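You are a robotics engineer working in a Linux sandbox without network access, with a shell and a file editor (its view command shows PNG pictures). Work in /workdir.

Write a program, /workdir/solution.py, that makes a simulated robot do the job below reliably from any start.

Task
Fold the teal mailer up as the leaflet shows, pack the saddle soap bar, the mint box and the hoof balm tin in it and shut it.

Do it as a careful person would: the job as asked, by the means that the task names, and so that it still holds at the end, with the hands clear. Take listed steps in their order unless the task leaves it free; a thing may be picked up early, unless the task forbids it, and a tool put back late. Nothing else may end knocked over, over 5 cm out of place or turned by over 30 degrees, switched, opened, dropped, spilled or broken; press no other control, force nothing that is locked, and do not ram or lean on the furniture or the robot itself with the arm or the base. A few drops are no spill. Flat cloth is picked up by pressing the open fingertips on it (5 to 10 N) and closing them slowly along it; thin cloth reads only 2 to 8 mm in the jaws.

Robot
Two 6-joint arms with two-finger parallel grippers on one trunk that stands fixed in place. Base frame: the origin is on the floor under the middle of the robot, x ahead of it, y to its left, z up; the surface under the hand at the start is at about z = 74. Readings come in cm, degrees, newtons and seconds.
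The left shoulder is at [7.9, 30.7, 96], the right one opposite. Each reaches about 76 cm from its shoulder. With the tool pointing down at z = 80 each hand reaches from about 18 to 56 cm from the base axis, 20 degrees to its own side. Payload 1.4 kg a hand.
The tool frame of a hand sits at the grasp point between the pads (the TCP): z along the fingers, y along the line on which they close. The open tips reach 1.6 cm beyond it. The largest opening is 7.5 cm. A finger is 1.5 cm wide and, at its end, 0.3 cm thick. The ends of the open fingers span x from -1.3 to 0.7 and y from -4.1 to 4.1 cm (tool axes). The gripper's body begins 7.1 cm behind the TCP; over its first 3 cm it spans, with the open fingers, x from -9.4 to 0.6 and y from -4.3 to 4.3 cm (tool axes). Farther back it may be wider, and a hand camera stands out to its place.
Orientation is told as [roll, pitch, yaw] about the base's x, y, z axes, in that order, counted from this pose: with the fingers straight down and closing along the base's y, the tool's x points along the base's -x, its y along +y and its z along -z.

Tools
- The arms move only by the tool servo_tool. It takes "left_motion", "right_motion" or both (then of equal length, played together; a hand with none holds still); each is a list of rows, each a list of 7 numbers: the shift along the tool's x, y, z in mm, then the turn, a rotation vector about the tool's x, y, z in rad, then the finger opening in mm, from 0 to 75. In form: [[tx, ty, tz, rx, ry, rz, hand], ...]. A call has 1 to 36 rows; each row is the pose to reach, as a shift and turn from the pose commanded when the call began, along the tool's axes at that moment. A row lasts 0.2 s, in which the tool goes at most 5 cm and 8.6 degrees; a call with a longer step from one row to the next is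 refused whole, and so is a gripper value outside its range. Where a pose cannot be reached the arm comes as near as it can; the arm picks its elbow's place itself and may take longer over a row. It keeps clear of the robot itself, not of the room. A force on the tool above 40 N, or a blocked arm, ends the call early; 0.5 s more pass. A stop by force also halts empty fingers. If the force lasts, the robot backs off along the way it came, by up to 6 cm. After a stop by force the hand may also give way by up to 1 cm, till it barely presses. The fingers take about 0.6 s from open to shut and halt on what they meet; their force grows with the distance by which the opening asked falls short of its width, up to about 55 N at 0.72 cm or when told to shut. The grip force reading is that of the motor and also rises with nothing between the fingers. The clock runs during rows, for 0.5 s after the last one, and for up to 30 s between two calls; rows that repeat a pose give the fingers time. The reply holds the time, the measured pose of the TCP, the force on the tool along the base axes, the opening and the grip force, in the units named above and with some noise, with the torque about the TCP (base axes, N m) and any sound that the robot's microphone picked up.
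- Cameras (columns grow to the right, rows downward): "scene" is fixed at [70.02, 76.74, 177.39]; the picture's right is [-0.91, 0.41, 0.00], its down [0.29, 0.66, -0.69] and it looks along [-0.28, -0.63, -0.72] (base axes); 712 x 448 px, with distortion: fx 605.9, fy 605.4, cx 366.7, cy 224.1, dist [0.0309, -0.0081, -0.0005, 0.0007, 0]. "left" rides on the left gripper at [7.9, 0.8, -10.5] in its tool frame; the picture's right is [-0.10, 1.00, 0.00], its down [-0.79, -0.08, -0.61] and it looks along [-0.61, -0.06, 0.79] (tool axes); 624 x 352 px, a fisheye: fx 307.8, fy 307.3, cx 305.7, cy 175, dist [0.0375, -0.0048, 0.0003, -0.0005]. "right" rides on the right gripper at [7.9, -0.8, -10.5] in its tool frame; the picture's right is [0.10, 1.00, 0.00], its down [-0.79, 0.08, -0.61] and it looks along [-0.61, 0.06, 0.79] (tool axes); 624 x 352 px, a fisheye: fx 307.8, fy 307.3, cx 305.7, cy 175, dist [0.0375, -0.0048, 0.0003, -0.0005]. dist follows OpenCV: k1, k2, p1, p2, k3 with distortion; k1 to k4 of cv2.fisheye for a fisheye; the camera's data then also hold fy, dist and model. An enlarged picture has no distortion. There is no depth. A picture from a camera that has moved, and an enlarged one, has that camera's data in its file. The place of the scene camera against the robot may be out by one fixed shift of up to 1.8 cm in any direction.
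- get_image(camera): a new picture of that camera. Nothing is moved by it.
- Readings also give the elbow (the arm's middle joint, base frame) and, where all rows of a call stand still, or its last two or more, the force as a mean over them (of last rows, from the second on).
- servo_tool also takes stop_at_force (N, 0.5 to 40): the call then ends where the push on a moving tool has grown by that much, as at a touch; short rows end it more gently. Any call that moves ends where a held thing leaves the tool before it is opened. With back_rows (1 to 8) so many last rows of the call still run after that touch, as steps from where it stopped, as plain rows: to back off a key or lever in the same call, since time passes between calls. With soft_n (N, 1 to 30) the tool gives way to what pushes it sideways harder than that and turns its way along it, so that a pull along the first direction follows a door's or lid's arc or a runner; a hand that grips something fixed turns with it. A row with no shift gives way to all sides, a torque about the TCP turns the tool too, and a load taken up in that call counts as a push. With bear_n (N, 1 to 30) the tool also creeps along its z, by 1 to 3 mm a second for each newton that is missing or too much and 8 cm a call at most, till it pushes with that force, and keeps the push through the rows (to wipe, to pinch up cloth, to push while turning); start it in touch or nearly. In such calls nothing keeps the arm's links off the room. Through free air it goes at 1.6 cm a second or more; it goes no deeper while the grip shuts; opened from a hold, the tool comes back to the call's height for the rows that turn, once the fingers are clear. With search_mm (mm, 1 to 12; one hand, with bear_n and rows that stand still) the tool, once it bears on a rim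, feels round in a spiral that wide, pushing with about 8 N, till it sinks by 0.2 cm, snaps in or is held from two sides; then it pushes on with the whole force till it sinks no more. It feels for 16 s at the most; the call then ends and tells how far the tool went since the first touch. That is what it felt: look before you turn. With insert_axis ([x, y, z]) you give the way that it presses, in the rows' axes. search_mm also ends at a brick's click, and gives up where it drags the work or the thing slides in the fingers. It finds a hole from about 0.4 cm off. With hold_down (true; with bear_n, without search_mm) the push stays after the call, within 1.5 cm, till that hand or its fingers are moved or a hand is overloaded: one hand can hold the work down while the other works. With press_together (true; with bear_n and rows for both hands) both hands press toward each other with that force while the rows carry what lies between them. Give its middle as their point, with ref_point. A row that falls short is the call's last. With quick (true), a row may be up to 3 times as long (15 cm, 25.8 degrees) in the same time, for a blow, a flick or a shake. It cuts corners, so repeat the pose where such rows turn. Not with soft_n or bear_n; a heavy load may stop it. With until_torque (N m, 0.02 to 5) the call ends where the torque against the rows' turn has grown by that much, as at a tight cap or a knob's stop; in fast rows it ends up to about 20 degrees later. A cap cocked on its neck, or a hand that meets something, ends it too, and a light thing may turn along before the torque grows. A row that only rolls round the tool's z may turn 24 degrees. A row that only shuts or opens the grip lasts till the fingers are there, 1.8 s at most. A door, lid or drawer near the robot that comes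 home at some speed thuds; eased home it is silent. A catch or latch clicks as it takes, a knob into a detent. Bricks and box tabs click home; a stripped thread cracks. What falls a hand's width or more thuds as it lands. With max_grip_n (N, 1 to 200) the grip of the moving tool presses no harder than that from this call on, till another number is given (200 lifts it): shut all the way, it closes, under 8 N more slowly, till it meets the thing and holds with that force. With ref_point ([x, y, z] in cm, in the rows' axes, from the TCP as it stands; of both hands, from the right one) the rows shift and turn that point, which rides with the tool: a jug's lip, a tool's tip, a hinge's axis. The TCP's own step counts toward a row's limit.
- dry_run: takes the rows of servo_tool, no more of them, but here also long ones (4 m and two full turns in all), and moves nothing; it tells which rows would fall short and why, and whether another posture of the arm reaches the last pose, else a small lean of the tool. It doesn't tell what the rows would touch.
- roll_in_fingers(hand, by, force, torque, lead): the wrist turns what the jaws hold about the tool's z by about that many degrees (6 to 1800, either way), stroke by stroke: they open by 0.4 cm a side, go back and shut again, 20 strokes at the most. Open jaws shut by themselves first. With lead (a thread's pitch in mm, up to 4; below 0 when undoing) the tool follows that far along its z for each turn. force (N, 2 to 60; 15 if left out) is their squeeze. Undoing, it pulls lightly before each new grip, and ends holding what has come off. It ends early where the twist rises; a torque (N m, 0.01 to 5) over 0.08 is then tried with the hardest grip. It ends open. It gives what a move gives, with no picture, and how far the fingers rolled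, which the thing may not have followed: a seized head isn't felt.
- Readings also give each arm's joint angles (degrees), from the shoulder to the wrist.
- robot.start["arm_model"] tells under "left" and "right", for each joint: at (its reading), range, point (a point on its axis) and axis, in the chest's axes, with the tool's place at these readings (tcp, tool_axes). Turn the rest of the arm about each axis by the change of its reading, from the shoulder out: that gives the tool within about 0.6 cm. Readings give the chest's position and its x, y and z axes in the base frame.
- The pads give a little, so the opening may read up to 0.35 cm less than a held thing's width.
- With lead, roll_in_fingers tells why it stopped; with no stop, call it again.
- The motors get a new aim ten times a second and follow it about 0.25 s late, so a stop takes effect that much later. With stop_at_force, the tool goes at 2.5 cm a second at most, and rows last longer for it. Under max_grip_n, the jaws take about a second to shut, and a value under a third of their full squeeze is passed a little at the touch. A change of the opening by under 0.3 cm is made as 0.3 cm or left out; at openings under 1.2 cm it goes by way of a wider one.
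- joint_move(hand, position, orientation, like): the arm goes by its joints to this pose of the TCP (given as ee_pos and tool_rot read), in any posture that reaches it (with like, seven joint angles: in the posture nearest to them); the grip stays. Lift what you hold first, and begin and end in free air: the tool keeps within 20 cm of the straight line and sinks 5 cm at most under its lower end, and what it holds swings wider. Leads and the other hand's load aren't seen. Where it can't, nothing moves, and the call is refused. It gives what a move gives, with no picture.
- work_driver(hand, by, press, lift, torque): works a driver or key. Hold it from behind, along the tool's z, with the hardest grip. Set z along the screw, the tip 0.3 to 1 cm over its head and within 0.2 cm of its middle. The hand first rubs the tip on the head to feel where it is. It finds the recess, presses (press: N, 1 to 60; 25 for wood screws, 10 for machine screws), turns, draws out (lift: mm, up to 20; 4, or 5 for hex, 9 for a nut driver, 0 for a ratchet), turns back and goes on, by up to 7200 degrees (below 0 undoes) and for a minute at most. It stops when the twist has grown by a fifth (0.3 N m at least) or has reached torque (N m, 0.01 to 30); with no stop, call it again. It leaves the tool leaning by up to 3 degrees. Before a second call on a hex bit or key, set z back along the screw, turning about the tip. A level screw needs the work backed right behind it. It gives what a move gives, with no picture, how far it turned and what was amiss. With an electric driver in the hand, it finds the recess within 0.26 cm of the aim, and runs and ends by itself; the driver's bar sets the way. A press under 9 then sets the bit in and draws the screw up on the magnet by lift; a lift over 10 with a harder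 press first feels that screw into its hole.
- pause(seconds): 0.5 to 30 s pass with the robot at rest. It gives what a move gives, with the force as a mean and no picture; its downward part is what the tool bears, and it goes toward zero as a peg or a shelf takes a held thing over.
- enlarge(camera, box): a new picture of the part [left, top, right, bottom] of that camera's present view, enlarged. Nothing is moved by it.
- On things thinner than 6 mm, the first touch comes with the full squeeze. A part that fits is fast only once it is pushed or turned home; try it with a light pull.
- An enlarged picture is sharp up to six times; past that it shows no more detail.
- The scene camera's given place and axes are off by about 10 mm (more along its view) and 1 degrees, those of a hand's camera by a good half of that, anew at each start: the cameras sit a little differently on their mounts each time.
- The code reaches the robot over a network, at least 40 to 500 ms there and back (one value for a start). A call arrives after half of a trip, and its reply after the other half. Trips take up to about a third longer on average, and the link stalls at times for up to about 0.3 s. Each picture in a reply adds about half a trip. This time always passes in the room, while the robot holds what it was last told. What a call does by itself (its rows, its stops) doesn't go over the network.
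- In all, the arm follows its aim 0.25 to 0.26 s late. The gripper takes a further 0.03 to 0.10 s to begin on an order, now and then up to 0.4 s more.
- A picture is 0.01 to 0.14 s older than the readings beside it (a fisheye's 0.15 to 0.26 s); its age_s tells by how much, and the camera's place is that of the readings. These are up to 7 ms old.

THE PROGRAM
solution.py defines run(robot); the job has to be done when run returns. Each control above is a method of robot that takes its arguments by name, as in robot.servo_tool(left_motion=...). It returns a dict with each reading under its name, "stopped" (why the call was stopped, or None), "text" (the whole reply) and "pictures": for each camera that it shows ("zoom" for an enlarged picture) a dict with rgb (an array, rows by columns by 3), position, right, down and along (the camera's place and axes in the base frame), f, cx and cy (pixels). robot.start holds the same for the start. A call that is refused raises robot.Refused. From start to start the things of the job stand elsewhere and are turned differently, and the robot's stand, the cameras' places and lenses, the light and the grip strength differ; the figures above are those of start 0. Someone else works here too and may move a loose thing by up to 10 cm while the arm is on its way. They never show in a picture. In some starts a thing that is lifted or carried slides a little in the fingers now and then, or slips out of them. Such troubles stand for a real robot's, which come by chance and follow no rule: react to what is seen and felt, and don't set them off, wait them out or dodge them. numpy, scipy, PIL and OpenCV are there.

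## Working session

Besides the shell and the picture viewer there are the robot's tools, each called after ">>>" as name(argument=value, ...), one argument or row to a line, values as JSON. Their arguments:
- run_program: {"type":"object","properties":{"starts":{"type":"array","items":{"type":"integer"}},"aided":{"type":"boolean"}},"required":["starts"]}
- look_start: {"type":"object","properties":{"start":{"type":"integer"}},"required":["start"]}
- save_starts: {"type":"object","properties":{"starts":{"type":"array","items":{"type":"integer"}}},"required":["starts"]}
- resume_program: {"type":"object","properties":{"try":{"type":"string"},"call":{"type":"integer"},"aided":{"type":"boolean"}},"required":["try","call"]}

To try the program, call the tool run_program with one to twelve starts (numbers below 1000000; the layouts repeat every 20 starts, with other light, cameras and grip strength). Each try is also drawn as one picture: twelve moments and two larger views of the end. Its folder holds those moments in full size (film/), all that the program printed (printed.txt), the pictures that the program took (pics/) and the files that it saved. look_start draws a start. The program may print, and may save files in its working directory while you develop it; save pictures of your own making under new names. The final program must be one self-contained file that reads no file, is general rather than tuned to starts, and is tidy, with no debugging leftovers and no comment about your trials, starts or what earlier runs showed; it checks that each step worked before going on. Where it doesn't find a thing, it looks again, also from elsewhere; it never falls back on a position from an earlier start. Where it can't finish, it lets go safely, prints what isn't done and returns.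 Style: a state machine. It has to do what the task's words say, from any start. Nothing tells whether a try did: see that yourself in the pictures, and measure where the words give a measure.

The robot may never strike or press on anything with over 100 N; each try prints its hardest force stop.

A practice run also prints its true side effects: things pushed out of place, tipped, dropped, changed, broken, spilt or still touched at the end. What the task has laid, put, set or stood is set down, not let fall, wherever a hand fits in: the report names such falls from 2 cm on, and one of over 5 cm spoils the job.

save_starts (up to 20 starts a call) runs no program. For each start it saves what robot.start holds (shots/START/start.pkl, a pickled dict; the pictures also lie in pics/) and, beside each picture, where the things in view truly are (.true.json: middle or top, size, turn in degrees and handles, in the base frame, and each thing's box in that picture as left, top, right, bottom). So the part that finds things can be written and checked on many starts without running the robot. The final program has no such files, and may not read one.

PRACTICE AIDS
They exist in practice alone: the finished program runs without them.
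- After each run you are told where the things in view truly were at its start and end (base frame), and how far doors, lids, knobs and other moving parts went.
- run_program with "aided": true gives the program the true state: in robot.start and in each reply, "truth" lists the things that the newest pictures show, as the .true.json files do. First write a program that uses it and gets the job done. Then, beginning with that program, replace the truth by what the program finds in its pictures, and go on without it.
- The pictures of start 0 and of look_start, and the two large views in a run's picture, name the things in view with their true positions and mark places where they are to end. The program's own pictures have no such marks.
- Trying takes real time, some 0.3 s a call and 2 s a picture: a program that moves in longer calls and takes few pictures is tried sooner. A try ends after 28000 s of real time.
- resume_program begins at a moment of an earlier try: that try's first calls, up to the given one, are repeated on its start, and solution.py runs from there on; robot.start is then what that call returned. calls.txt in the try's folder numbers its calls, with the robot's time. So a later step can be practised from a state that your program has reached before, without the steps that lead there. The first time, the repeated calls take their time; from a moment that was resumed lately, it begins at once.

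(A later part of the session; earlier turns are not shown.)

```bash
cd /workdir; cat src/d_moves.py
```

```text
# ---------------------------------------------------------------- strokes

NO_PUSH = np.zeros(3)
OUTER_PAD = vec(0, -3.75, 1.6)
CORNER = vec(0.7, 0, 1.6)
SQUARE = Mailer({'x': 38.5, 'y': 0, 'yaw': -90})
STRADDLE = tool(90, (-30, 0))
SET_TIME = 7        # s for which a crease is held bent, so that it springs back less


def swing(out, up, angle):
    """A flap's direction and its normal, once it is turned by angle from out toward up."""
    return cosd(angle) * out + sind(angle) * up, cosd(angle) * up - sind(angle) * out


def steps(first, last, step):
    return np.linspace(first, last, 1 + int(np.ceil(abs(last - first) / step)))


class Moves:
    """The strokes that fold the card. Their poses are told in the mailer's frame as for the right hand,
    by the place of the tool's point that does the work, and are mirrored for the left hand."""

    def __init__(self, rig, mailer):
        self.rig, self.mailer = rig, mailer

    def placed(self, hand, pose, mailer=None):
        mailer, side = mailer or self.mailer, SIDE[hand]
        mirror, at = vec(side, 1, 1), pose.at * vec(1, side, 1)
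        R = mailer.R @ (mirror[:, None] * pose.R * vec(1, side, 1))
        return Pose(mailer.world(mirror * pose.tip) - R @ (at - TIP), R, pose.gap, mailer.R @ (mirror * pose.push), at)

    def go(self, hand, *poses, **options):
        self.rig.move({hand: [self.placed(hand, pose) for pose in poses]}, **options)

    def where(self, hand):
        pose = self.rig.at(hand)
        return self.mailer.local(pose.tip + pose.R @ (self.rig.hands[hand].pose.at - TIP)) * vec(SIDE[hand], 1, 1)

    def shut(self, hand, force=200):
        """Shuts the jaws where they are and gives the width that they hold."""
        self.rig.move({hand: [self.rig.hands[hand].pose._replace(gap=0)]}, speed=4, rest=3, max_grip_n=force)
        return self.rig.at(hand).gap

    def hold(self, hand, x, y, force=22, above=5, lean=(-38, 0), brace=0.0):
        """Presses the fingertips on card that lies flat; brace is the share that pushes toward the other hand."""
        def pose(z, push=0):
            return Pose(vec(x, y, z), tool(90, lean), 0, -push * vec(brace, 0, 1))

        self.go(hand, pose(above))
        self.go(hand, pose(1.2), pose(0.4), pose(0.4, force), speed=1.2, rest=1)

    def clasp(self, hand, x=5.0, wall=90, force=18, height=1.8, opening=5.5):
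        """Pinches the front wall, which holds it at that angle, and presses the mailer down by it."""
        R = rot(EX, 90 - wall) @ STRADDLE

        def pose(away, gap, push=0):
            place = vec(x, -HALF_DEPTH, 0) + height * swing(-EY, EZ, wall)[0]
            return Pose(place - away * R[:, 2], R, gap, -push * EZ)

        self.go(hand, pose(9, opening))
        self.go(hand, pose(0, opening), pose(0, 2), speed=1.2)
        self.shut(hand)
        self.go(hand, pose(0, 0, force), rest=1)

    def tilt(self, hand, angle=5):
        """Rolls the clasped mailer toward this hand, so that its far side flap lifts; gives the pose before."""
        before, turn = self.rig.hands[hand].pose, rot(self.mailer.R[:, 1], SIDE[hand] * angle)
        pivot = self.mailer.world(SIDE[hand] * HALF_WIDTH * EX)
        self.rig.move({hand: [before._replace(push=NO_PUSH), Pose(pivot + turn @ (before.tip - pivot), turn @ before.R)]},
                      turn=2, rest=1)
        return before

    def unclasp(self, hand):
        pose = self.rig.hands[hand].pose._replace(push=NO_PUSH)
        free = pose._replace(gap=5)
        self.rig.move({hand: [pose, free, free, free._replace(tip=free.tip - 9 * free.R[:, 2])]}, speed=1.5)

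    def let_go(self, hand, rise=5):
        pose = self.rig.hands[hand].pose._replace(push=NO_PUSH)
        self.rig.move({hand: [pose, pose._replace(tip=pose.tip + rise * EZ)]})

    def drag(self, goal, spots):
        """Slides the mailer to goal under both hands' fingertips, each on the handiest of the spots on its side."""
        way = [self.mailer.toward(goal, part) for part in np.linspace(0, 1, 5)]

        def press(hand, spot, mailer, z=CARD, force=0, pull=NO_PUSH):
            R = self.placed(hand, Pose(EX, tool(80, (-24, 4))), SQUARE).R
            return Pose(mailer.world(vec(SIDE[hand] * spot[0], spot[1], z)), R, 0, pull - force * EZ)

        def handiness(hand, spot):
            poses = [press(hand, spot, mailer) for mailer in way]
            return min(self.rig.hands[hand].ease(*poses), 25, *(2 * (-SIDE[hand] * pose.tip[1]) + 10 for pose in poses))

        chosen = {hand: max(spots, key=lambda spot: handiness(hand, spot)) for hand in HANDS}

        def run(*stages, **options):
            self.rig.move({hand: [press(hand, spot, *stage) for stage in stages] for hand, spot in chosen.items()},
                          **options)

        def pulled(hand, spot):
            pull = 2.5 * unit(press(hand, spot, way[-1]).tip - press(hand, spot, way[0]).tip)
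            return [press(hand, spot, mailer, CARD, 5, pull) for mailer in way] + [press(hand, spot, way[-1], CARD, 3)]

        run((way[0], 14), (way[0], 4), speed=3)
        run((way[0], 1.2), (way[0], CARD), (way[0], CARD, 5), speed=1, rest=1)
        self.rig.move({hand: pulled(hand, spot) for hand, spot in chosen.items()}, speed=0.7, turn=2, rest=2)
        self.mailer = way[-1]
        run((way[-1], CARD), (way[-1], 12), speed=2)

    def drag_by_wall(self, hand, goal):
        """Slides the mailer to goal by its front wall."""
        self.clasp(hand, 4, force=2, height=3, opening=4)
        held = self.rig.hands[hand].pose
        tip, R = self.mailer.local(held.tip), self.mailer.R.T @ held.R
        way = [self.mailer.toward(goal, part) for part in np.linspace(0, 1, 5)]
        self.rig.move({hand: [held._replace(tip=mailer.world(tip), R=mailer.R @ R) for mailer in way]},
                      speed=0.7, turn=2, rest=2)
        self.mailer = way[-1]
        self.unclasp(hand)

    def scoop(self, hand, hinge, length, lean, peak, press=10):
        """Presses a pad against a flat flap's cut edge and carries that edge up along its arc."""
        def pose(place, push=NO_PUSH):
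            return Pose(place, tool(0, lean), 3.5, push, TIP - 1.75 * EY)

        def arc(angle):
            push = -press * swing(EX, EZ, angle / 2)[0] + min(angle / 6, 1.5) * EZ
            return pose(hinge + length * swing(EX, EZ, angle)[0], push)

        landing = hinge + (length + 0.7) * EX
        self.go(hand, pose(landing + 3 * EZ))
        self.go(hand, pose(landing + EZ), pose(landing + 0.2 * EZ), pose(landing + 0.2 * EZ, -3 * EZ),
                speed=0.6, rest=2)
        hinge = hinge + self.where(hand)[2] * EZ
        self.go(hand, pose(arc(0).tip, -2 * EX - 3 * EZ), pose(arc(0).tip, -press * EX - 3 * EZ), arc(0), speed=0.3)
        for angle in steps(16, peak + 26, 5):
            self.go(hand, arc(angle), speed=0.3, rest=1)
            out, _, up = self.where(hand) - hinge
            if up > length * sind(peak) or np.hypot(out, up) < length - 2:
                break
        self.go(hand, pose(arc(peak).tip), pose(landing + 0.7 * EX + up * EZ), speed=1)
        return np.hypot(out, up) > length - 2

    def scoop_wing(self, hand):
        return self.scoop(hand, vec(WING_HINGE, 17.2, 0), WING_END - WING_HINGE, (-10, 15), 24)

    @staticmethod
    def shovel(hinge, angle, push=0.0, x=6.8):
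        """The lower pad under the lid, which is raised by angle about the crease at Y = hinge."""
        along, normal = swing(EY, EZ, angle)
        R = rot(EX, angle / 3) @ rot(EZ, -12) @ tool(0, (-70 - min(angle / 6, 5), 0))
        return Pose(vec(x, hinge, 0.3) + (13.3 - hinge) * along, R, 7.5, push * normal, OUTER_PAD)

    def slide_under_lid(self, hand):
        start, end = self.shovel(0, 0, x=14.5), self.shovel(0, 0, x=6.5)
        self.go(hand, Pose(vec(18, 13, 6), tool(0, (-35, 15)), 7.5), start._replace(tip=start.tip + vec(1, 0, 4)))
        self.go(hand, start, start._replace(push=-EZ), speed=1, rest=1)
        self.go(hand, end._replace(push=-EZ - 2 * EX), speed=0.7, rest=1)

    def tip_base(self, hand):
        """With the front wall held down, raises all the rest and so breaks the front crease."""
        self.go(hand, *(self.shovel(-HALF_DEPTH, angle, min(angle / 4, 2)) for angle in steps(0, 56, 4)),
                speed=1.4, rest=2)
        self.go(hand, *(self.shovel(-HALF_DEPTH, angle) for angle in steps(56, 0, 7)), speed=2.4)

    def raise_back_wall(self, hand):
        self.go(hand, *(self.shovel(HALF_DEPTH, angle, min(angle / 2, 3.5)) for angle in steps(0, 74, 5)),
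                speed=0.8, rest=2)
        self.go(hand, *(self.shovel(HALF_DEPTH, angle) for angle in steps(70, 25, 15)),
                self.shovel(HALF_DEPTH, 25, x=17), speed=1.8)

    def bend_back_wall(self, hand, press=15):
        """Takes the raised lid in the jaws and carries it forward and down, upright as it is. That sets the
        back wall upright and leaves the lid leaning back, out of the way."""
        def pose(wall, lid, gap, push=NO_PUSH, away=0.0):
            R = rot(EX, max(lid, 70) - 90) @ tool(90, (-64, 0))
            foot, up = vec(6.8, HALF_DEPTH, CARD / 2), swing(EY, EZ, wall)[0]
            tip = foot + HEIGHT * up + 3.7 * swing(EY, EZ, lid)[0] + max(gap - CARD, 0) / 2 * R[:, 1] - away * R[:, 2]
            return Pose(foot + 4 * up, R, gap, push, TIP + R.T @ (foot + 4 * up - tip))

        def carry(wall, force):
            return pose(wall, 75, 0, force * swing(EY, EZ, wall + 15)[1])

        start = min(self.mailer['back'] + self.mailer['lid'] / 4, 76) - 16
        self.go(hand, self.shovel(HALF_DEPTH, start, x=17))
        self.go(hand, self.shovel(HALF_DEPTH, start), speed=1.5)
        self.go(hand, *(self.shovel(HALF_DEPTH, angle, 2.5) for angle in steps(start + 6, 76, 6)), speed=1, rest=1)
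        self.go(hand, pose(82, 82, 7.5, -EY), pose(82, 82, 2, -EY), speed=1.2, rest=1)
        self.shut(hand)
        self.go(hand, *(carry(wall, 7) for wall in steps(95, 140, 7)), carry(148, press), speed=0.5, rest=1)
        self.rig.wait(SET_TIME)
        self.go(hand, *(carry(wall, 0) for wall in steps(145, 100, 15)), speed=1)
        self.go(hand, pose(100, 75, 1)._replace(gap=7.5), rest=1)
        self.go(hand, pose(100, 82, 1, away=9)._replace(gap=7.5), speed=2)

    def right_back_wall(self, hand):
        """Pushes the back wall upright again after the ears have tipped it out."""
        def pose(angle, push=0.0, away=0.0):
            along, normal = swing(EY, EZ, angle)
            place = vec(7.5 + away, HALF_DEPTH, CARD / 2) + 4 * along - 0.8 * normal
            return Pose(place, tool(0, (-70, 0)), 0, push * normal)

        start = self.mailer['back'] - 15
        self.go(hand, pose(start, 0, 9), pose(start))
        self.go(hand, pose(85, 1), pose(99, 2), speed=0.8, rest=2)
        self.go(hand, pose(70), pose(70, 0, 9), speed=1.5)

    def bend_front_wall(self, hand, press=12):
        """Takes the raised edge on the finger's side, then bends the wall over with the tip till it has set."""
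        hinge, rest = vec(3, -HALF_DEPTH, CARD / 2), min(self.mailer['front'], 70)

        def pose(angle, push=5.2):
            along, normal = swing(-EY, EZ, angle)
            if angle < 80:
                place, push = hinge + (FRONT_END - HALF_DEPTH) * along - vec(0, 0.65, 2), 0.6 * push * EY
            else:
                place = hinge + 4.6 * along - np.interp(angle, (100, 150), (0.5, 0.25)) * normal
                push = push * swing(-EY, EZ, angle - 10)[1]
            return Pose(np.maximum(place, vec(-99, -99, 0.3)), tool(90, (-38, 8)), 0, push)

        first, last = pose(rest, 0), pose(72, 0)
        self.go(hand, first._replace(tip=first.tip + vec(0, -1.2, 3)), first._replace(tip=first.tip - 1.2 * EY),
                speed=1.2, rest=1)
        self.go(hand, first, *map(pose, steps(rest, 140, 6)), speed=0.7, rest=2)
        self.go(hand, pose(149, press), speed=0.7)
        self.rig.wait(SET_TIME)
        self.go(hand, *(pose(angle, 0) for angle in steps(146, 72, 12)), last._replace(tip=last.tip + 6 * EZ),
                speed=1.2)

    def fold_ear(self, hand, wall):
        """Circles the ear's hinge with the fingertip, low down, where the push tips the wall least."""
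        back = 1 if wall == 'back' else -1
        up, inward = swing(back * EY, EZ, self.mailer[wall])
        hinge = vec(EAR_HINGE, back * HALF_DEPTH, CARD / 2) + 2.0 * up
        rest = min(self.mailer[f'{hand} {wall} ear'], 40)

        def pose(angle, push=0.0, away=0.0):
            along, normal = swing(EX, inward, angle)
            R = rot(EZ, -np.interp(angle, (40, 130), (0, 20 + 20 * back))) @ tool(0, (-61, 0))
            return Pose(hinge + 3.2 * along - 0.6 * normal - away * R[:, 2], R, 0, push * normal)

        behind = pose(rest - 35)
        behind = behind._replace(tip=behind.tip + min(rest, 0) / 25 * inward)
        self.go(hand, behind._replace(tip=behind.tip - 7 * behind.R[:, 2]))
        self.go(hand, behind, speed=1.5, rest=1)
        self.go(hand, *(pose(angle, 1.6) for angle in steps(rest - 10, 160 + 8 * back, 12)), speed=0.8)
        self.rig.wait(SET_TIME / 2)
        self.go(hand, *map(pose, steps(150, 65, 20)), pose(65, 0, 8), speed=1.5)

    @staticmethod
    def side_wall(outer, inner, reach):
        """The point on the inner wall's underside at reach from its hinge, and the way into the card there,
        with the outer wall at the angle outer and the inner one at the angle inner to the table."""
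        along, normal = swing(EX, EZ, inner)
        corner = (vec(HALF_WIDTH, 0, CARD / 2) + (TOP_HINGE - HALF_WIDTH) * swing(EX, EZ, outer)[0]
                  + (INNER_HINGE - TOP_HINGE) * swing(EX, EZ, max(0.72 * outer + 0.28 * inner, min(inner - 50, 180)))[0])
        return corner + reach * along - CARD / 2 * normal, normal

    def raise_side(self, hand):
        """Slides the lower finger under the side flap while the other hand tilts the mailer, and stands it up."""
        def pose(outer, inner, push=0.0, away=0.0):
            place, normal = self.side_wall(outer, inner, 2.5)
            R = rot(EY, 68) @ tool(0, (0, 20))
            return Pose(np.maximum(place + vec(away, 0, 0), vec(-99, -99, 0.5)), R, 7.5, push * normal, OUTER_PAD)

        start = pose(0, 0, away=5)
        self.go(hand, start._replace(tip=start.tip + 4 * EZ))
        self.go(hand, start, speed=1.2)
        level = self.tilt(OTHER[hand])
        self.go(hand, pose(0, 0), speed=1, rest=1)
        self.rig.move({OTHER[hand]: [level._replace(push=NO_PUSH), level]})
        self.go(hand, *(pose(angle, 1.1 * angle, min(angle / 10, 1.2)) for angle in steps(5, 90, 8)), speed=1.1, rest=2)
        self.go(hand, pose(90, 120, 1.5), speed=1.1, rest=2)
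        self.go(hand, pose(90, 100), pose(70, 80), pose(45, 55), pose(45, 55, away=5), speed=2)

    def roll_side(self, hand):
        """One fingertip leads the inner wall over and down while the other holds the outer wall up."""
        def pose(outer, inner, load=1.0, away=0.0):
            place = self.side_wall(outer, inner, np.interp(inner, (130, 170, 215, 240), (2.2, 1.5, 1.5, 2.3)))[0]
            lean = min((270 - inner) / 2, 60)
            gap = (HALF_WIDTH + CARD / 2 - place[0]) / cosd(lean) if inner >= 150 else 3.4
            push = vec(np.interp(inner, (85, 115, 150, 180), (-1.3, -3.3, -1.8, 0.7)), 0,
                       np.interp(inner, (100, 120, 155, 225, 245), (0, -1.7, -5.5, -6, 0)))
            return Pose(place + away * EX, rot(EY, lean) @ tool(0, (0, 20)), gap, load * push, TIP + gap / 2 * EY)

        self.go(hand, pose(48, 60, 0, 4), rest=1)
        self.go(hand, pose(48, 60, 0), pose(70, 85), pose(89, 110), speed=1.2, rest=2)
        self.go(hand, *(pose(90, inner) for inner in steps(118, 235, 8)), speed=0.6, turn=4, rest=1)
        return self.where(hand)[0] < EAR_HINGE - 0.6

    def pinch_side(self, inner, lean, reach=4.6, squeeze=0.0, press=0.0):
        """The side wall between the fingers, with the inner fingertip low and the outer finger on its ridge."""
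        place, across = self.side_wall(90, inner, reach)[0], swing(EX, EZ, lean)[0]
        ridge = vec(HALF_WIDTH + CARD / 2, 0, HEIGHT + CARD / 2)
        gap = max((ridge - place) @ across, (ridge - place)[0] / cosd(lean))
        return Pose(place + gap / 2 * across, rot(EY, -lean) @ tool(0, (0, 20)), gap - squeeze, -press * EZ)

    def lock_side(self, hand, lean=16):
        """Lifts the inner wall's tab along the floor as the jaws close, then draws it down into its slot.
        Tells whether it clicked; the hand stays, and holds the mailer by this wall."""
        clicks = self.rig.clicks
        self.go(hand, self.pinch_side(238, -8, 3), self.pinch_side(240, 5, 4), self.pinch_side(243, lean),
                speed=0.6, turn=4, rest=1)
        self.go(hand, self.pinch_side(250, lean), *(self.pinch_side(inner, lean, squeeze=0.2, press=3) for inner in (258, 270)),
                speed=0.4, rest=2)
        self.go(hand, self.pinch_side(270, 0, squeeze=0.2, press=11), turn=3, rest=4)
        return self.rig.clicks > clicks

    def press_ridge(self, hand, force=22):
        """Presses a rolled side wall down from above, so that its tab clicks home."""
        def pose(z, gap=0, push=0):
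            return Pose(vec(EAR_HINGE - 0.15, 0, z), tool(0, (0, 10)), gap, -push * EZ)

        self.go(hand, pose(9), rest=1)
        self.go(hand, pose(7.2), pose(6.6), pose(6.6, push=force), speed=0.8, rest=3)
        self.go(hand, pose(6.6), pose(10), speed=1.5)

    def on_lid(self, x, reach, ahead=0.0):
        """The point at reach from the lid's hinge and so far ahead of its inner face."""
        up, inward = swing(EY, EZ, self.mailer['back'] + self.mailer['lid'])
        hinge = vec(x, HALF_DEPTH, CARD / 2) + HEIGHT * swing(EY, EZ, self.mailer['back'])[0]
        return hinge + reach * up + ahead * inward

    def lid_turn(self, more=0.0):
        """The turn from an upright lid to the lid as it leans."""
        return rot(EX, self.mailer['back'] + self.mailer['lid'] - 90 + more)

    def clasp_lid(self, hand, slope=80):
        """Takes the open lid between the fingers from the side, stands it up to slope and pinches it."""
        def pose(angle, gap, ahead=0.0, push=0.0, away=0.0):
            R = rot(EX, max(angle, slope) - 90) @ tool(90, (-66, 0))
            along, normal = swing(EY, EZ, angle)
            return Pose(self.on_lid(6.6, 0) + 5.2 * along + ahead * normal - away * R[:, 2], R, gap, push * normal)

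        start = min(self.mailer['back'] + self.mailer['lid'], slope)
        self.go(hand, pose(start, 7.5, away=10))
        self.go(hand, pose(start, 7.5), speed=1.5)
        self.go(hand, *(pose(angle, 4, 1.8, 2.5) for angle in steps(start, slope + 18, 8)), pose(slope, 2), speed=1)
        self.mailer = self.mailer.but({'lid': slope - self.mailer['back']})
        return self.shut(hand)

    def circle(self, hand, pose, hinge, axis, angle, peak, force, **options):
        """Leads a flap round its hinge along pose(angle, push). Each step starts from where the flap is felt
        to be, and the push grows where it lags. Gives the angle that it reached."""
        for _ in range(12):
            goal = min(angle + 30, peak + 4)
            self.go(hand, pose((angle + goal) / 2, force), pose(goal, force), speed=1.2, turn=6, rest=1, **options)
            wanted, found = (np.cross(axis, place - hinge) for place in (pose(goal, force).tip, self.where(hand)))
            lag = np.degrees(np.arctan2(np.cross(found, wanted) @ axis, found @ wanted))
            angle, force = goal - lag, np.clip(force + 0.13 * lag, 1, 13)
            if angle > peak - 5:
                break
        return angle

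    def fold_tuck(self, hand, peak=132):
        """From above, the fingertip leads the tuck flap over and down. The other hand holds the lid,
        which still gives a little."""
        hinge, slope = self.on_lid(0.5, LID_LENGTH), self.mailer['back'] + self.mailer['lid']

        def pose(angle, load=1.0, rise=0.0):
            along, normal = swing(EY, EZ, slope + angle)
            give = load * np.interp(angle, (0, 30, 100, 135), (0, -1, -1, -0.5))
            place = hinge + 4.4 * along - np.interp(angle, (20, 90), (0.45, 0.15)) * normal + vec(0, give, rise)
            R = (rot(EX, np.interp(angle, (0, 70, 100, 135), (16, 8, 15, 32)))
                 @ tool(90, (np.interp(angle, (60, 120), (-46, -25)), 0)))
            push = np.interp(angle, (70, 110), (5.5, 4.4)) * swing(EY, EZ, slope + min(angle, 40 + 0.6 * angle))[1]
            return Pose(place, R, 0, load * push, CORNER)

        rest = min(self.mailer['tuck'], 60)
        self.go(hand, pose(rest - 25, 0, 3))
        self.go(hand, pose(rest - 25, 0), speed=1.2, rest=1)
        self.go(hand, *map(pose, steps(rest - 5, peak, 9)), speed=0.35, turn=4)
        self.rig.wait(SET_TIME)
        self.go(hand, *(pose(angle, 0) for angle in steps(peak - 10, 65, 15)), pose(65, 0, 3), speed=1.5)

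    def fold_wing(self, hand, give, peak=162):
        """Circles the wing's hinge with the fingertip; at the end the lid gives way by so much."""
        turn = self.lid_turn()

        def pose(angle, push=0.0, away=0.0):
            along, normal = swing(EX, -turn[:, 1], angle)
            R = rot(turn[:, 2], -np.interp(angle, (40, 130), (8, 42))) @ tool(0, (-72, 0))
            place = self.on_lid(WING_HINGE, 5.2, -np.interp(angle, (110, 160), (0, give))) + 4 * along - 0.15 * normal
            return Pose(place - away * R[:, 2], R, 0, push * normal, CORNER)

        rest = min(self.mailer[f'{hand} wing'], 50)
        self.go(hand, pose(rest - 30, away=7))
        self.go(hand, pose(rest - 30), speed=1.5, rest=1)
        self.circle(hand, pose, self.on_lid(WING_HINGE, 5.2), -turn[:, 2], rest - 5, peak, 2.2)
        self.rig.wait(SET_TIME / 2)
        self.go(hand, *map(pose, steps(peak - 10, 65, 20)), pose(65, 0, 8), speed=1.5)

    @staticmethod
    def on_closing_lid(opening, back_from_edge=0.0):
        """A point on the lid's middle line, with the lid at that angle above the rim."""
        return vec(0.5, HALF_DEPTH, HEIGHT + CARD / 2) + (LID_LENGTH - back_from_edge) * swing(-EY, EZ, opening)[0]

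    def take_lid(self, hand):
        """One fingertip bends the tuck flap well in and draws the lid over; then the jaws pinch the two."""
        def pose(opening, tuck, gap, push=NO_PUSH, rise=0.0):
            along, normal = swing(EY, EZ, 180 - opening + tuck)
            place = self.on_closing_lid(opening) + 3.4 * along - 0.15 * normal + rise * EZ
            return Pose(place, rot(EX, np.interp(opening, (70, 100), (0, 8))) @ tool(90, (-35, 0)), gap, push,
                        CORNER + gap / 2 * EY)

        opening, tuck = 180 - self.mailer['back'] - self.mailer['lid'], self.mailer['tuck']
        self.go(hand, pose(opening, tuck, 6, rise=3))
        self.go(hand, pose(opening, tuck, 6, rise=0.6), pose(opening, tuck, 6, -1.5 * EZ), speed=0.8, rest=1)
        self.go(hand, pose(min(opening, 92), 103, 5.5, -3 * EZ), pose(80, 118, 5, vec(0, 0.5, -4)),
                pose(64, 124, 3.7, vec(0, 0.5, -4.5)), speed=0.4, rest=1)
        self.go(hand, pose(63, 134, 2.8, -4.5 * EZ), speed=0.3, rest=2)

    def lower_lid(self, hand):
        """Carries the pinched tuck flap in behind the front wall; the rear finger then goes on with the lid alone."""
        def pinch(opening):
            R = rot(EX, 65 - opening) @ tool(90, (-35, 0))
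            place = self.on_closing_lid(opening) + 3.15 * swing(EY, EZ, -opening - 23)[0]
            return Pose(place, R, 2.8, -4.5 * EZ, CORNER)

        def press(opening, lean, gap, force):
            place = self.on_closing_lid(opening, 3.3) + 0.15 * EZ
            return Pose(place, rot(EX, lean) @ tool(90, (-35, 0)), gap, -force * EZ, CORNER - gap / 2 * EY)

        self.go(hand, *map(pinch, steps(60, 24, 6)), speed=0.4, turn=2.5, rest=1)
        self.go(hand, press(23, 36, 3.4, 4), press(21, 15, 4.5, 4), press(17, -8, 5, 4), speed=0.5, turn=4)
        self.go(hand, press(8, -8, 5, 5), press(0, -8, 5, 8), press(0, -8, 5, 12), speed=0.4, rest=4)
```

```bash
cd /workdir; cat src/f_job.py
```

```text
# ---------------------------------------------------------------- the job

LOOK = Pose(vec(14, -4, 17), tool(55, (-28, 18)), 7.5)
ASIDE = Pose(vec(25, -4, 16), tool(35, (-20, 10)), 7.5)
SURVEY = [Pose(vec(*tip), tool(yaw, lean), 7.5) for tip, yaw, lean in (
    ((22, -9, 22), 0, (0, 0)), ((30, -4, 21), -65, (8, 8)), ((24, 3, 20), -10, (0, 14)),
    ((17, -5, 21), 70, (-8, 0)), ((15, -6, 15), 30, (-25, 0)))]
CLOSE_VIEWS = [Pose(vec(*tip), tool(yaw, lean), 7.5) for tip, yaw, lean in (
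    ((16, 0, 7), 20, (10, 0)), ((8, -9, 8), 0, (0, 28)), ((3, -2, 8), -45, (0, 5)), ((6, 5, 10), 0, (0, 22)),
    ((5, 0, 8), 0, (-30, 0)), ((6, -5, 9), 45, (-18, 18)), ((8, 0, 8), 80, (-40, 0)), ((10, 3, 10), 60, (0, 0)))]

# Outlines on one side of the mailer: what has to lie on the table, and what the card and the hands take up
# in front of the leaflet.
FOOTING = [(10, -6), (10, 6), (2, -9.5)]
FLAT_OUTLINE = [(0, 28), (7, 27.6), (14, 19.5), (19, 14)]
LEAD_OUTLINE = [(25, 21), (29, 18), (31, 14)]
WORK_OUTLINE = [(0, 20), (12, 21), (25, 21), (33, 17), (39, 3)]

# Boxes (middle X, Y, half width, half depth) that the card sweeps, or in which the fingers pass low over the table.
BLANK_ZONES = [(0, 0, 22.6, 5.4), (0, 4.8, 13.7, 16.3), (0, 24, 7.8, 3.2)]
SHOVEL_ZONE = (18, 14.5, 5.5, 7.5)
WORK_ZONES = [(0, 0.5, 31, 6.5), (0, 15, 14.5, 28.5)]

TRIES = 4


def outline(mailer, points, sides=(-1, 1)):
    return mailer.world([(side * x, y, 0) for side in sides for x, y in points])


class Plan:
    """The place for the first creases, which need the most room, the place for all the rest,
    and the hand that leads the first creases."""

    def __init__(self, ground):
        self.ground = ground
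        grid = [SQUARE.but({'x': x, 'y': y, 'yaw': yaw})
                for x in np.arange(29.5, 42) for y in np.arange(-8, 9, 2) for yaw in (-95, -90, -85)]
        self.first, self.lead = min(((mailer, hand) for hand in ('right', 'left') for mailer in grid), key=self.flat_cost)
        self.work = min(grid, key=lambda mailer: self.cost(mailer, outline(mailer, WORK_OUTLINE), 1.2))

    def cost(self, mailer, reach, x_spread):
        lack = (np.maximum(-on_map(self.ground.room, reach), 0).max()
                + np.maximum(0.5 - on_map(self.ground.table, outline(mailer, FOOTING)), 0).max())
        return (4 * lack + ((mailer['x'] - SQUARE['x']) / x_spread) ** 2
                + (mailer['y'] / 5) ** 2 + ((mailer['yaw'] + 90) / 4) ** 2)

    def flat_cost(self, choice):
        mailer, hand = choice
        reach = np.vstack([outline(mailer, FLAT_OUTLINE), outline(mailer, LEAD_OUTLINE, [SIDE[hand]])])
        return self.cost(mailer, reach, 6)

    def clearance(self, points, blank):
        """How far points lie from where the card and the fingers have yet to pass; blank is the mailer while flat."""
        zones = [(self.work, zone) for zone in WORK_ZONES]
        if blank:
            zones.append((self.first, vec(SIDE[self.lead], 1, 1, 1) * SHOVEL_ZONE))
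            zones += [(blank.toward(self.first, part), zone) for part in (0.25, 0.5, 0.75, 1) for zone in BLANK_ZONES]
        beyond = np.array([np.abs(mailer.local(points)[..., :2] - zone[:2]) - zone[2:] for mailer, zone in zones])
        return (np.linalg.norm(np.maximum(beyond, 0), axis=-1) + np.minimum(beyond.max(-1), 0)).min(0)

    def parking_place(self, item, spot, taken, blank, farthest):
        """The nearest place for this thing that is out of the way, handy and clear of the points that are taken."""
        hand, points = hand_for(spot.centre), MAP_POINTS[::2, ::2].reshape(-1, 3)
        reach = np.linalg.norm((points - arm_base(SIDE[hand]))[:, :2], axis=1)
        points, reach = points[(reach > 28) & (reach < farthest)], reach[(reach > 28) & (reach < farthest)]
        corners = footprint(item, points, bearing(hand, points))
        clear, inside = self.clearance(corners, blank).min(-1), on_map(self.ground.table, corners).min(-1)
        apart = np.min([np.linalg.norm(corners - point, axis=-1).min(-1) for point in taken] or [clear + 9], 0)
        lacks = [(3 - clear) / 2, 5 * (1.2 - clear), (4 - inside) / 2, 5 * (1 - inside), (5 - apart) / 2, 5 * (2.5 - apart),
                 32 - reach, 30 - points[:, 0], 10 + SIDE[hand] * points[:, 1]]
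        cost = 10 * np.maximum(lacks, 0).sum(0) + np.linalg.norm(points - spot.centre, axis=1) + np.abs(reach - 40) / 2
        return points[cost.argmin()]


class Job(Moves):
    """A state machine: after each step it looks, and the next state follows from what it then finds undone."""

    def __init__(self, robot):
        super().__init__(Rig(robot), None)
        self.carrier = Carrier(self.rig)
        self.sessions, self.calibrated = [], False
        self.ground = self.plan = self.lead = None
        self.spots, self.packed, self.locked = {}, set(), set()
        self.tries = Counter()

    def run(self):
        while state := self.next_state():
            self.tries[state] += 1
            if self.tries[state] > TRIES * (3 if state == ('shift',) else 1):
                print('Not done:', ' '.join(state).replace('_', ' '), 'and what follows it.')
                return
            self.attempt(state)

    def attempt(self, state):
        try:
            getattr(self, state[0])(*state[1:])
        except (Setback, self.rig.robot.Refused) as setback:
            print(' '.join(state), '-', setback)
            self.recover()

    def next_state(self):
        mailer = self.mailer
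        if mailer is None:
            return ('survey',)
        ears = {hand: min(mailer[f'{hand} front ear'], mailer[f'{hand} back ear']) for hand in HANDS}
        begun, flat = max(ears.values()) > 40, self.flat()
        for item in ITEMS:
            if not self.locked and self.in_the_way(item):
                return 'park', item.name
        if not mailer.near(self.plan.first if flat else self.plan.work, 2.2, 4.5):
            return ('shift',)
        if not self.calibrated:
            return ('calibrate',)
        if flat:
            return ('crease',)
        for wall in ('back', 'front'):
            if not begun and mailer[wall] < 80 - 4 * self.tries[wall + '_wall',]:
                return (wall + '_wall',)
        for hand in (OTHER[self.lead], self.lead):
            if ears[hand] < 78 and mailer[f'{hand} outer'] < 70:
                return 'ears', hand
        for hand in (self.lead, OTHER[self.lead]):
            if not self.rolled(hand):
                return 'side', hand
            if hand not in self.locked:
                return 'lock', hand
        for item in ITEMS:
            if item.name not in self.packed:
                return 'pack', item.name
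        if mailer['lid'] < 85:
            if mailer['tuck'] < 68 or min(mailer[f'{hand} wing'] for hand in HANDS) < 82:
                return ('flaps',)
            return ('close',)

    def rolled(self, hand):
        return self.mailer[f'{hand} outer'] > 80 and self.mailer[f'{hand} top'] + self.mailer[f'{hand} inner'] > 165

    def flat(self):
        """The mailer, as long as its front and back creases are not broken."""
        if min(self.mailer['back'] - 22, self.mailer['front'] - 7) < 0:
            return self.mailer

    def in_the_way(self, item):
        spot = self.spots.get(item.name)
        return spot and self.plan.clearance(footprint(item, spot.centre, spot.heading), self.flat()).min() < 0.5

    # ------------------------------------------------------------ looking

    def both(self, pose, mailer=None, **options):
        self.rig.move({hand: arm.sweep(self.placed(hand, pose, mailer or self.stand()))
                       for hand, arm in self.rig.hands.items()}, speed=3.5, turn=7, **options)

    def stand(self):
        """The frame for looking and waiting: the mailer's, as far as that is safe for the hands."""
        return SQUARE.but({'x': np.clip(self.mailer['x'], 34, 41), 'y': np.clip(self.mailer['y'], -8, 8)})

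    def look(self, expected=None):
        """Finds the mailer anew, starting from the creases' expected angles."""
        self.mailer = self.mailer.but(expected or {})
        self.both(LOOK, rest=5)
        self.mailer = self.measure([self.rig.view(hand) for hand in HANDS])

    def measure(self, views):
        return estimate(views, self.mailer)

    def find(self, item, views, level=TABLE):
        return find_item(item, views, self.mailer, self.ground, level)

    def fit_arms(self, blank, views):
        """Adds these views of the flat blank to the arms' calibration; gives the blank's true place."""
        sessions = self.sessions + [(blank, [view for view in views if fit_camera(view, blank) > 50])]
        for _ in range(2):
            if min(sum(view.hand == hand for view in sessions[-1][1]) for hand in HANDS) < 2:
                raise Setback('too few pictures show the blank')
            blanks, misfits = calibrate(self.rig.hands, sessions)
            good = iter(misfits < 3)
            sessions = [(blank, [view for view in views if next(good)]) for blank, (_, views) in zip(blanks, sessions)]
            if misfits.max() < 3:
                break
        self.sessions = sessions
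        self.rig.wait()
        for view in views:
            arm = self.rig.hands[view.hand]
            view.eye, view.axes = arm.camera(view.q + arm.deviation(view.q, view.lead))
        for arm in self.rig.hands.values():
            arm.recalibrated(self.rig.reply)
        return blanks[-1]

    def survey(self):
        views = []
        for pose in SURVEY:
            self.both(pose, SQUARE, rest=5)
            views += [self.rig.view(hand) for hand in HANDS]
        blank = search_blank(views)
        if blank is None:
            raise Setback('no flat mailer is in sight')
        self.mailer = self.fit_arms(blank, views)
        self.ground = Ground(views, self.mailer)
        self.plan = Plan(self.ground)
        self.lead = self.plan.lead
        self.spots = {item.name: spot for item in ITEMS if (spot := self.find(item, views))}

    def calibrate(self):
        views, stand = [], self.stand().but({'x': max(self.mailer['x'], 36)})
        self.both(ASIDE)
        for hand, arm in self.rig.hands.items():
            for pose in [self.placed(hand, pose, stand) for pose in CLOSE_VIEWS] + [self.placed(hand, LOOK, self.stand())]:
                if arm.ease(pose) > 0:
                    self.rig.move({hand: [pose]}, speed=3, turn=6, rest=5)
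                    views.append(self.rig.view(hand))
            self.go(hand, ASIDE, speed=3.5)
        self.mailer = self.fit_arms(self.mailer, views)
        self.calibrated = True

    def recover(self):
        """Lets go, backs out the way that the fingers came, and looks."""
        for _ in range(3):
            try:
                self.back_out()
                if self.mailer:
                    self.look()
                return
            except (Setback, self.rig.robot.Refused) as setback:
                print('backing out -', setback)

    def back_out(self):
        rig, paths = self.rig, {}
        if rig.adrift:
            rig.regain()
        if rig.laden:
            self.carrier.put_aside(rig.laden)
        for hand, arm in rig.hands.items():
            held = rig.at(hand).gap
            free = Pose(arm.pose.tip, arm.pose.R, min(held + 2, 7.5) if held > 0.1 else 0)
            away = [free._replace(tip=free.tip - back * free.R[:, 2] + rise * EZ) for back, rise in ((8, 1), (5, 1), (0, 5))]
            low = free.tip[2] < TABLE + 18
            paths[hand] = [free._replace(gap=arm.pose.gap), free, free, max(away, key=lambda pose: min(arm.ease(pose), 0)) if low else free]
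        rig.move(paths, speed=1.5)

    # ------------------------------------------------------------ folding

    def shift(self):
        mailer, goal = self.mailer, self.plan.first if self.flat() else self.plan.work
        if mailer['front'] > 60:
            self.rig.move({OTHER[self.lead]: [self.placed(OTHER[self.lead], ASIDE, self.stand())]})
            self.drag_by_wall(self.lead, goal)
        else:
            self.drag(goal, [(12.5, 0), (19, 0)] + ([(11, 8), (10.5, 17)] if mailer['back'] < 12 else []))
        self.look()

    def crease(self):
        """Breaks the front and the back crease, from under the lid."""
        lead, other = self.lead, OTHER[self.lead]
        cramped = np.clip((34.5 - self.mailer['x']) / 5, 0, 1)
        self.go(lead, Pose(vec(20, 10, 12), tool(10, (-15, 12)), 3.5))
        self.hold(other, 7, 15.5, 21, 3 + 12 * sind(self.mailer['back']), (-33, 8), 0.2)
        if self.mailer[f'{lead} wing'] < 8:
            self.scoop_wing(lead)
        self.slide_under_lid(lead)
        if self.where(lead)[0] > 7.8:
            raise Setback('the finger did not get under the lid')
        self.let_go(other, 3)
        self.hold(other, 2, -7.4, 22, 2.5, (-30 + 12 * cramped, -12 * cramped))
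        self.tip_base(lead)
        self.let_go(other, 4)
        self.hold(other, 6.5, 0.3, 23, 3, (-35, 10 - 5 * cramped))
        self.raise_back_wall(lead)
        self.let_go(other, 8)
        self.go(lead, Pose(vec(21, 8, 12), tool(20, (-45, 10)), 7.5))
        self.look({'front': 18, 'back': 42, f'{lead} wing': 14})

    def back_wall(self):
        lead, other = self.lead, OTHER[self.lead]
        self.go(lead, Pose(vec(23, 5, 14), tool(50, (-48, 5)), 7.5))
        self.hold(other, 5.5, -1.5, 25, 4, (-38, 12))
        self.bend_back_wall(lead, 11 + 4 * self.tries['back_wall',])
        self.let_go(other, 8)
        self.look({'back': 87, 'lid': -38, 'left back ear': -34, 'right back ear': -34})

    def front_wall(self):
        lead, other = self.lead, OTHER[self.lead]
        self.go(lead, Pose(vec(17, -10, 10), tool(85, (-38, 8))))
        self.hold(other, 5.5, 1.8, 25, 5)
        self.bend_front_wall(lead, 8 + 4 * self.tries['front_wall',])
        self.let_go(other, 10)
        self.look({'front': 87, 'left front ear': -14, 'right front ear': -14})

    def ears(self, hand):
        other, due = OTHER[hand], [wall for wall in ('front', 'back') if self.mailer[f'{hand} {wall} ear'] < 78]
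        self.go(hand, Pose(vec(22, -2, 11), tool(10, (-48, 0))))
        self.clasp(other)
        self.mailer = self.mailer.but({'front': 90})
        for wall in due:
            self.fold_ear(hand, wall)
        self.go(hand, Pose(vec(22, 0, 12), tool(30, (-40, 0))))
        self.unclasp(other)
        self.look({'front': 84, 'back': min(self.mailer['back'], 72), **{f'{hand} {wall} ear': 93 for wall in due}})

    def side(self, hand):
        other = OTHER[hand]
        self.go(hand, Pose(vec(22, -1, 11), tool(10, (-48, 10))))
        self.clasp(other, 4.5)
        if self.mailer['back'] < 84:
            self.right_back_wall(hand)
        self.raise_side(hand)
        if not self.roll_side(hand):
            raise Setback('the inner wall did not roll over')
        self.unclasp(other)
        self.go(other, Pose(vec(22, -3, 14), tool(0, (-25, 15)), 5))
        if self.lock_side(hand):
            self.locked.add(hand)
        self.unclasp(hand)
        self.look({'front': 88, 'back': 88, **{f'{hand} {part}': 90 for part in ('outer', 'top', 'inner', 'front ear', 'back ear')}})

    def lock(self, hand):
        clicks = self.rig.clicks
        self.go(OTHER[hand], ASIDE)
        self.press_ridge(hand, 16 + 6 * self.tries['lock', hand])
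        if self.rig.clicks > clicks or self.tries['lock', hand] > 1:
            self.locked.add(hand)
        self.look()

    def flaps(self):
        holder = 'right' if self.mailer['y'] > -1.5 else 'left'
        other = OTHER[holder]
        self.go(holder, Pose(vec(24, 3, 15), tool(45, (-45, 0)), 7.5))
        self.clasp(other, 4, height=3, opening=4)
        if not 0.05 < self.clasp_lid(holder) < 0.8:
            raise Setback('the lid is not in the fingers')
        self.unclasp(other)
        if self.mailer['tuck'] < 68:
            self.go(other, Pose(vec(14, 2, 24), tool(70, (-45, 16))))
            self.fold_tuck(other)
            self.mailer = self.mailer.but({'tuck': 80})
        self.go(other, Pose(vec(16, 4, 23), tool(50, (-50, 0))), Pose(vec(20, 7, 16), tool(10, (-65, 10))))
        self.fold_wing(other, 0.7)
        self.go(other, Pose(vec(16, -5, 15), tool(60, (-40, 10)), 4))
        self.clasp(other, 4, height=3, opening=4)
        self.unclasp(holder)
        self.go(holder, Pose(vec(24, 7, 15), tool(45, (-66, 10))))
        self.fold_wing(holder, 1.7)
        self.unclasp(other)
        self.look({'lid': -8, 'left wing': 90, 'right wing': 90})

    def close(self):
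        hand = 'right' if self.mailer['y'] < 1.5 else 'left'
        self.go(OTHER[hand], ASIDE)
        self.go(hand, Pose(vec(14, 0, 23), tool(70, (-40, 10)), 6))
        self.take_lid(hand)
        self.lower_lid(hand)
        self.let_go(hand)
        self.look({'lid': 90, 'tuck': 90, 'left wing': 90, 'right wing': 90})

    # ------------------------------------------------------------ packing

    def search(self, item):
        """Looks for a thing from one place after another."""
        for pose in SURVEY[:4]:
            self.both(pose, SQUARE, rest=5)
            if spot := self.find(item, [self.rig.view(hand) for hand in HANDS]):
                return spot
        raise Setback(f'the {item.name} is not in sight')

    def parking_place(self, item, spot, farthest):
        taken = [point for other in ITEMS if other != item and other.name in self.spots
                 for point in footprint(other, *self.spots[other.name][:2])]
        return self.plan.parking_place(item, spot, taken, self.flat(), farthest)

    def pick(self, item):
        """Finds the thing, brings it within reach if need be, and takes it once a close look agrees."""
        spot = self.spots.pop(item.name, None)
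        self.both(ASIDE)
        for _ in range(6):
            spot = spot or self.search(item)
            grasp = self.carrier.plan_grasp(item, spot, self.mailer)
            if grasp is None:
                spot = self.carrier.fetch(item, spot, self.parking_place(item, spot, 44), self.mailer)
                spot = self.carrier.plan_grasp(item, spot, self.mailer) and spot
                continue
            self.carrier.hover(grasp, spot)
            before, spot = spot, self.find(item, [self.rig.view(grasp.hand)])
            if spot and np.linalg.norm(spot.centre - before.centre) < 2:
                turn = wrap(spot.heading - grasp.heading, 180) if item.length > item.width else 0
                if abs(turn) < 12:
                    grasp = grasp._replace(heading=grasp.heading + turn)
                    self.carrier.take(item, grasp, spot)
                    return grasp, spot
        raise Setback(f'the {item.name} could not be taken')

    def park(self, name):
        item = next(item for item in ITEMS if item.name == name)
        grasp, spot = self.pick(item)
        goal = self.parking_place(item, spot, 49 + grasp.lean / 3)
        grasp = grasp._replace(heading=bearing(grasp.hand, goal))
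        self.carrier.travel(grasp.hand, over(goal, *grasp[1:], GRIP_HEIGHT + 3, 0), 0)
        self.carrier.set_down(item, grasp, goal)
        self.spots[name] = self.find(item, [self.rig.view(grasp.hand)]) or self.search(item)
        self.rig.move({grasp.hand: [over(goal, *grasp[1:], 14, 7.5)]}, speed=3.5)

    def pack(self, name):
        item = next(item for item in ITEMS if item.name == name)
        between_others = item.length == item.width
        if between_others:
            self.make_room(item)
        grasp, _ = self.pick(item)
        hand, mailer = grasp.hand, self.mailer
        grasp = grasp._replace(heading=mailer['yaw'] + 90 + 90 * SIDE[hand] * between_others)
        slot, beside = mailer.world(vec(item.slot, 0.4 * (not between_others), 0)), mailer.world(vec(19 * SIDE[hand], -1, 0))
        self.carrier.travel(hand, over(beside, *grasp[1:], GRIP_HEIGHT + 3, 0), 0)
        self.carrier.check_hold(item, hand)
        self.rig.move({hand: [over(place, *grasp[1:], GRIP_HEIGHT + HEIGHT + 1.8, 0) for place in (beside, slot)]}, rest=4)
        self.find(item, [self.rig.view(hand)], TABLE + HEIGHT + 1.8)
        self.carrier.set_down(item, grasp, slot, CARD)
        spot = self.find(item, [self.rig.view(hand)], TABLE + CARD)
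        if spot and np.all(np.abs(mailer.local(spot.centre)[:2]) < (8, 5)):
            self.packed.add(name)
        self.rig.move({hand: [over(slot, *grasp[1:], 12, 7.5, 3)]})
        self.look()

    def make_room(self, item):
        """Opens the fingers between the things in the box, till the next one fits there."""
        def pose(z, gap):
            return Pose(vec(SIDE[hand] * item.slot, 0.4, z), tool(0, (0, 15)), gap)

        hand = hand_for(self.spots[item.name].centre) if item.name in self.spots else self.lead
        self.go(OTHER[hand], ASIDE)
        self.go(hand, pose(10, 1.5))
        self.go(hand, pose(1, 1.5), speed=1.5, rest=1)
        self.go(hand, pose(1, item.width), speed=0.3, rest=2)
        self.go(hand, pose(1, item.width - 1), pose(11, item.width - 1), speed=1.5)


def run(robot):
    Job(robot).run()
```

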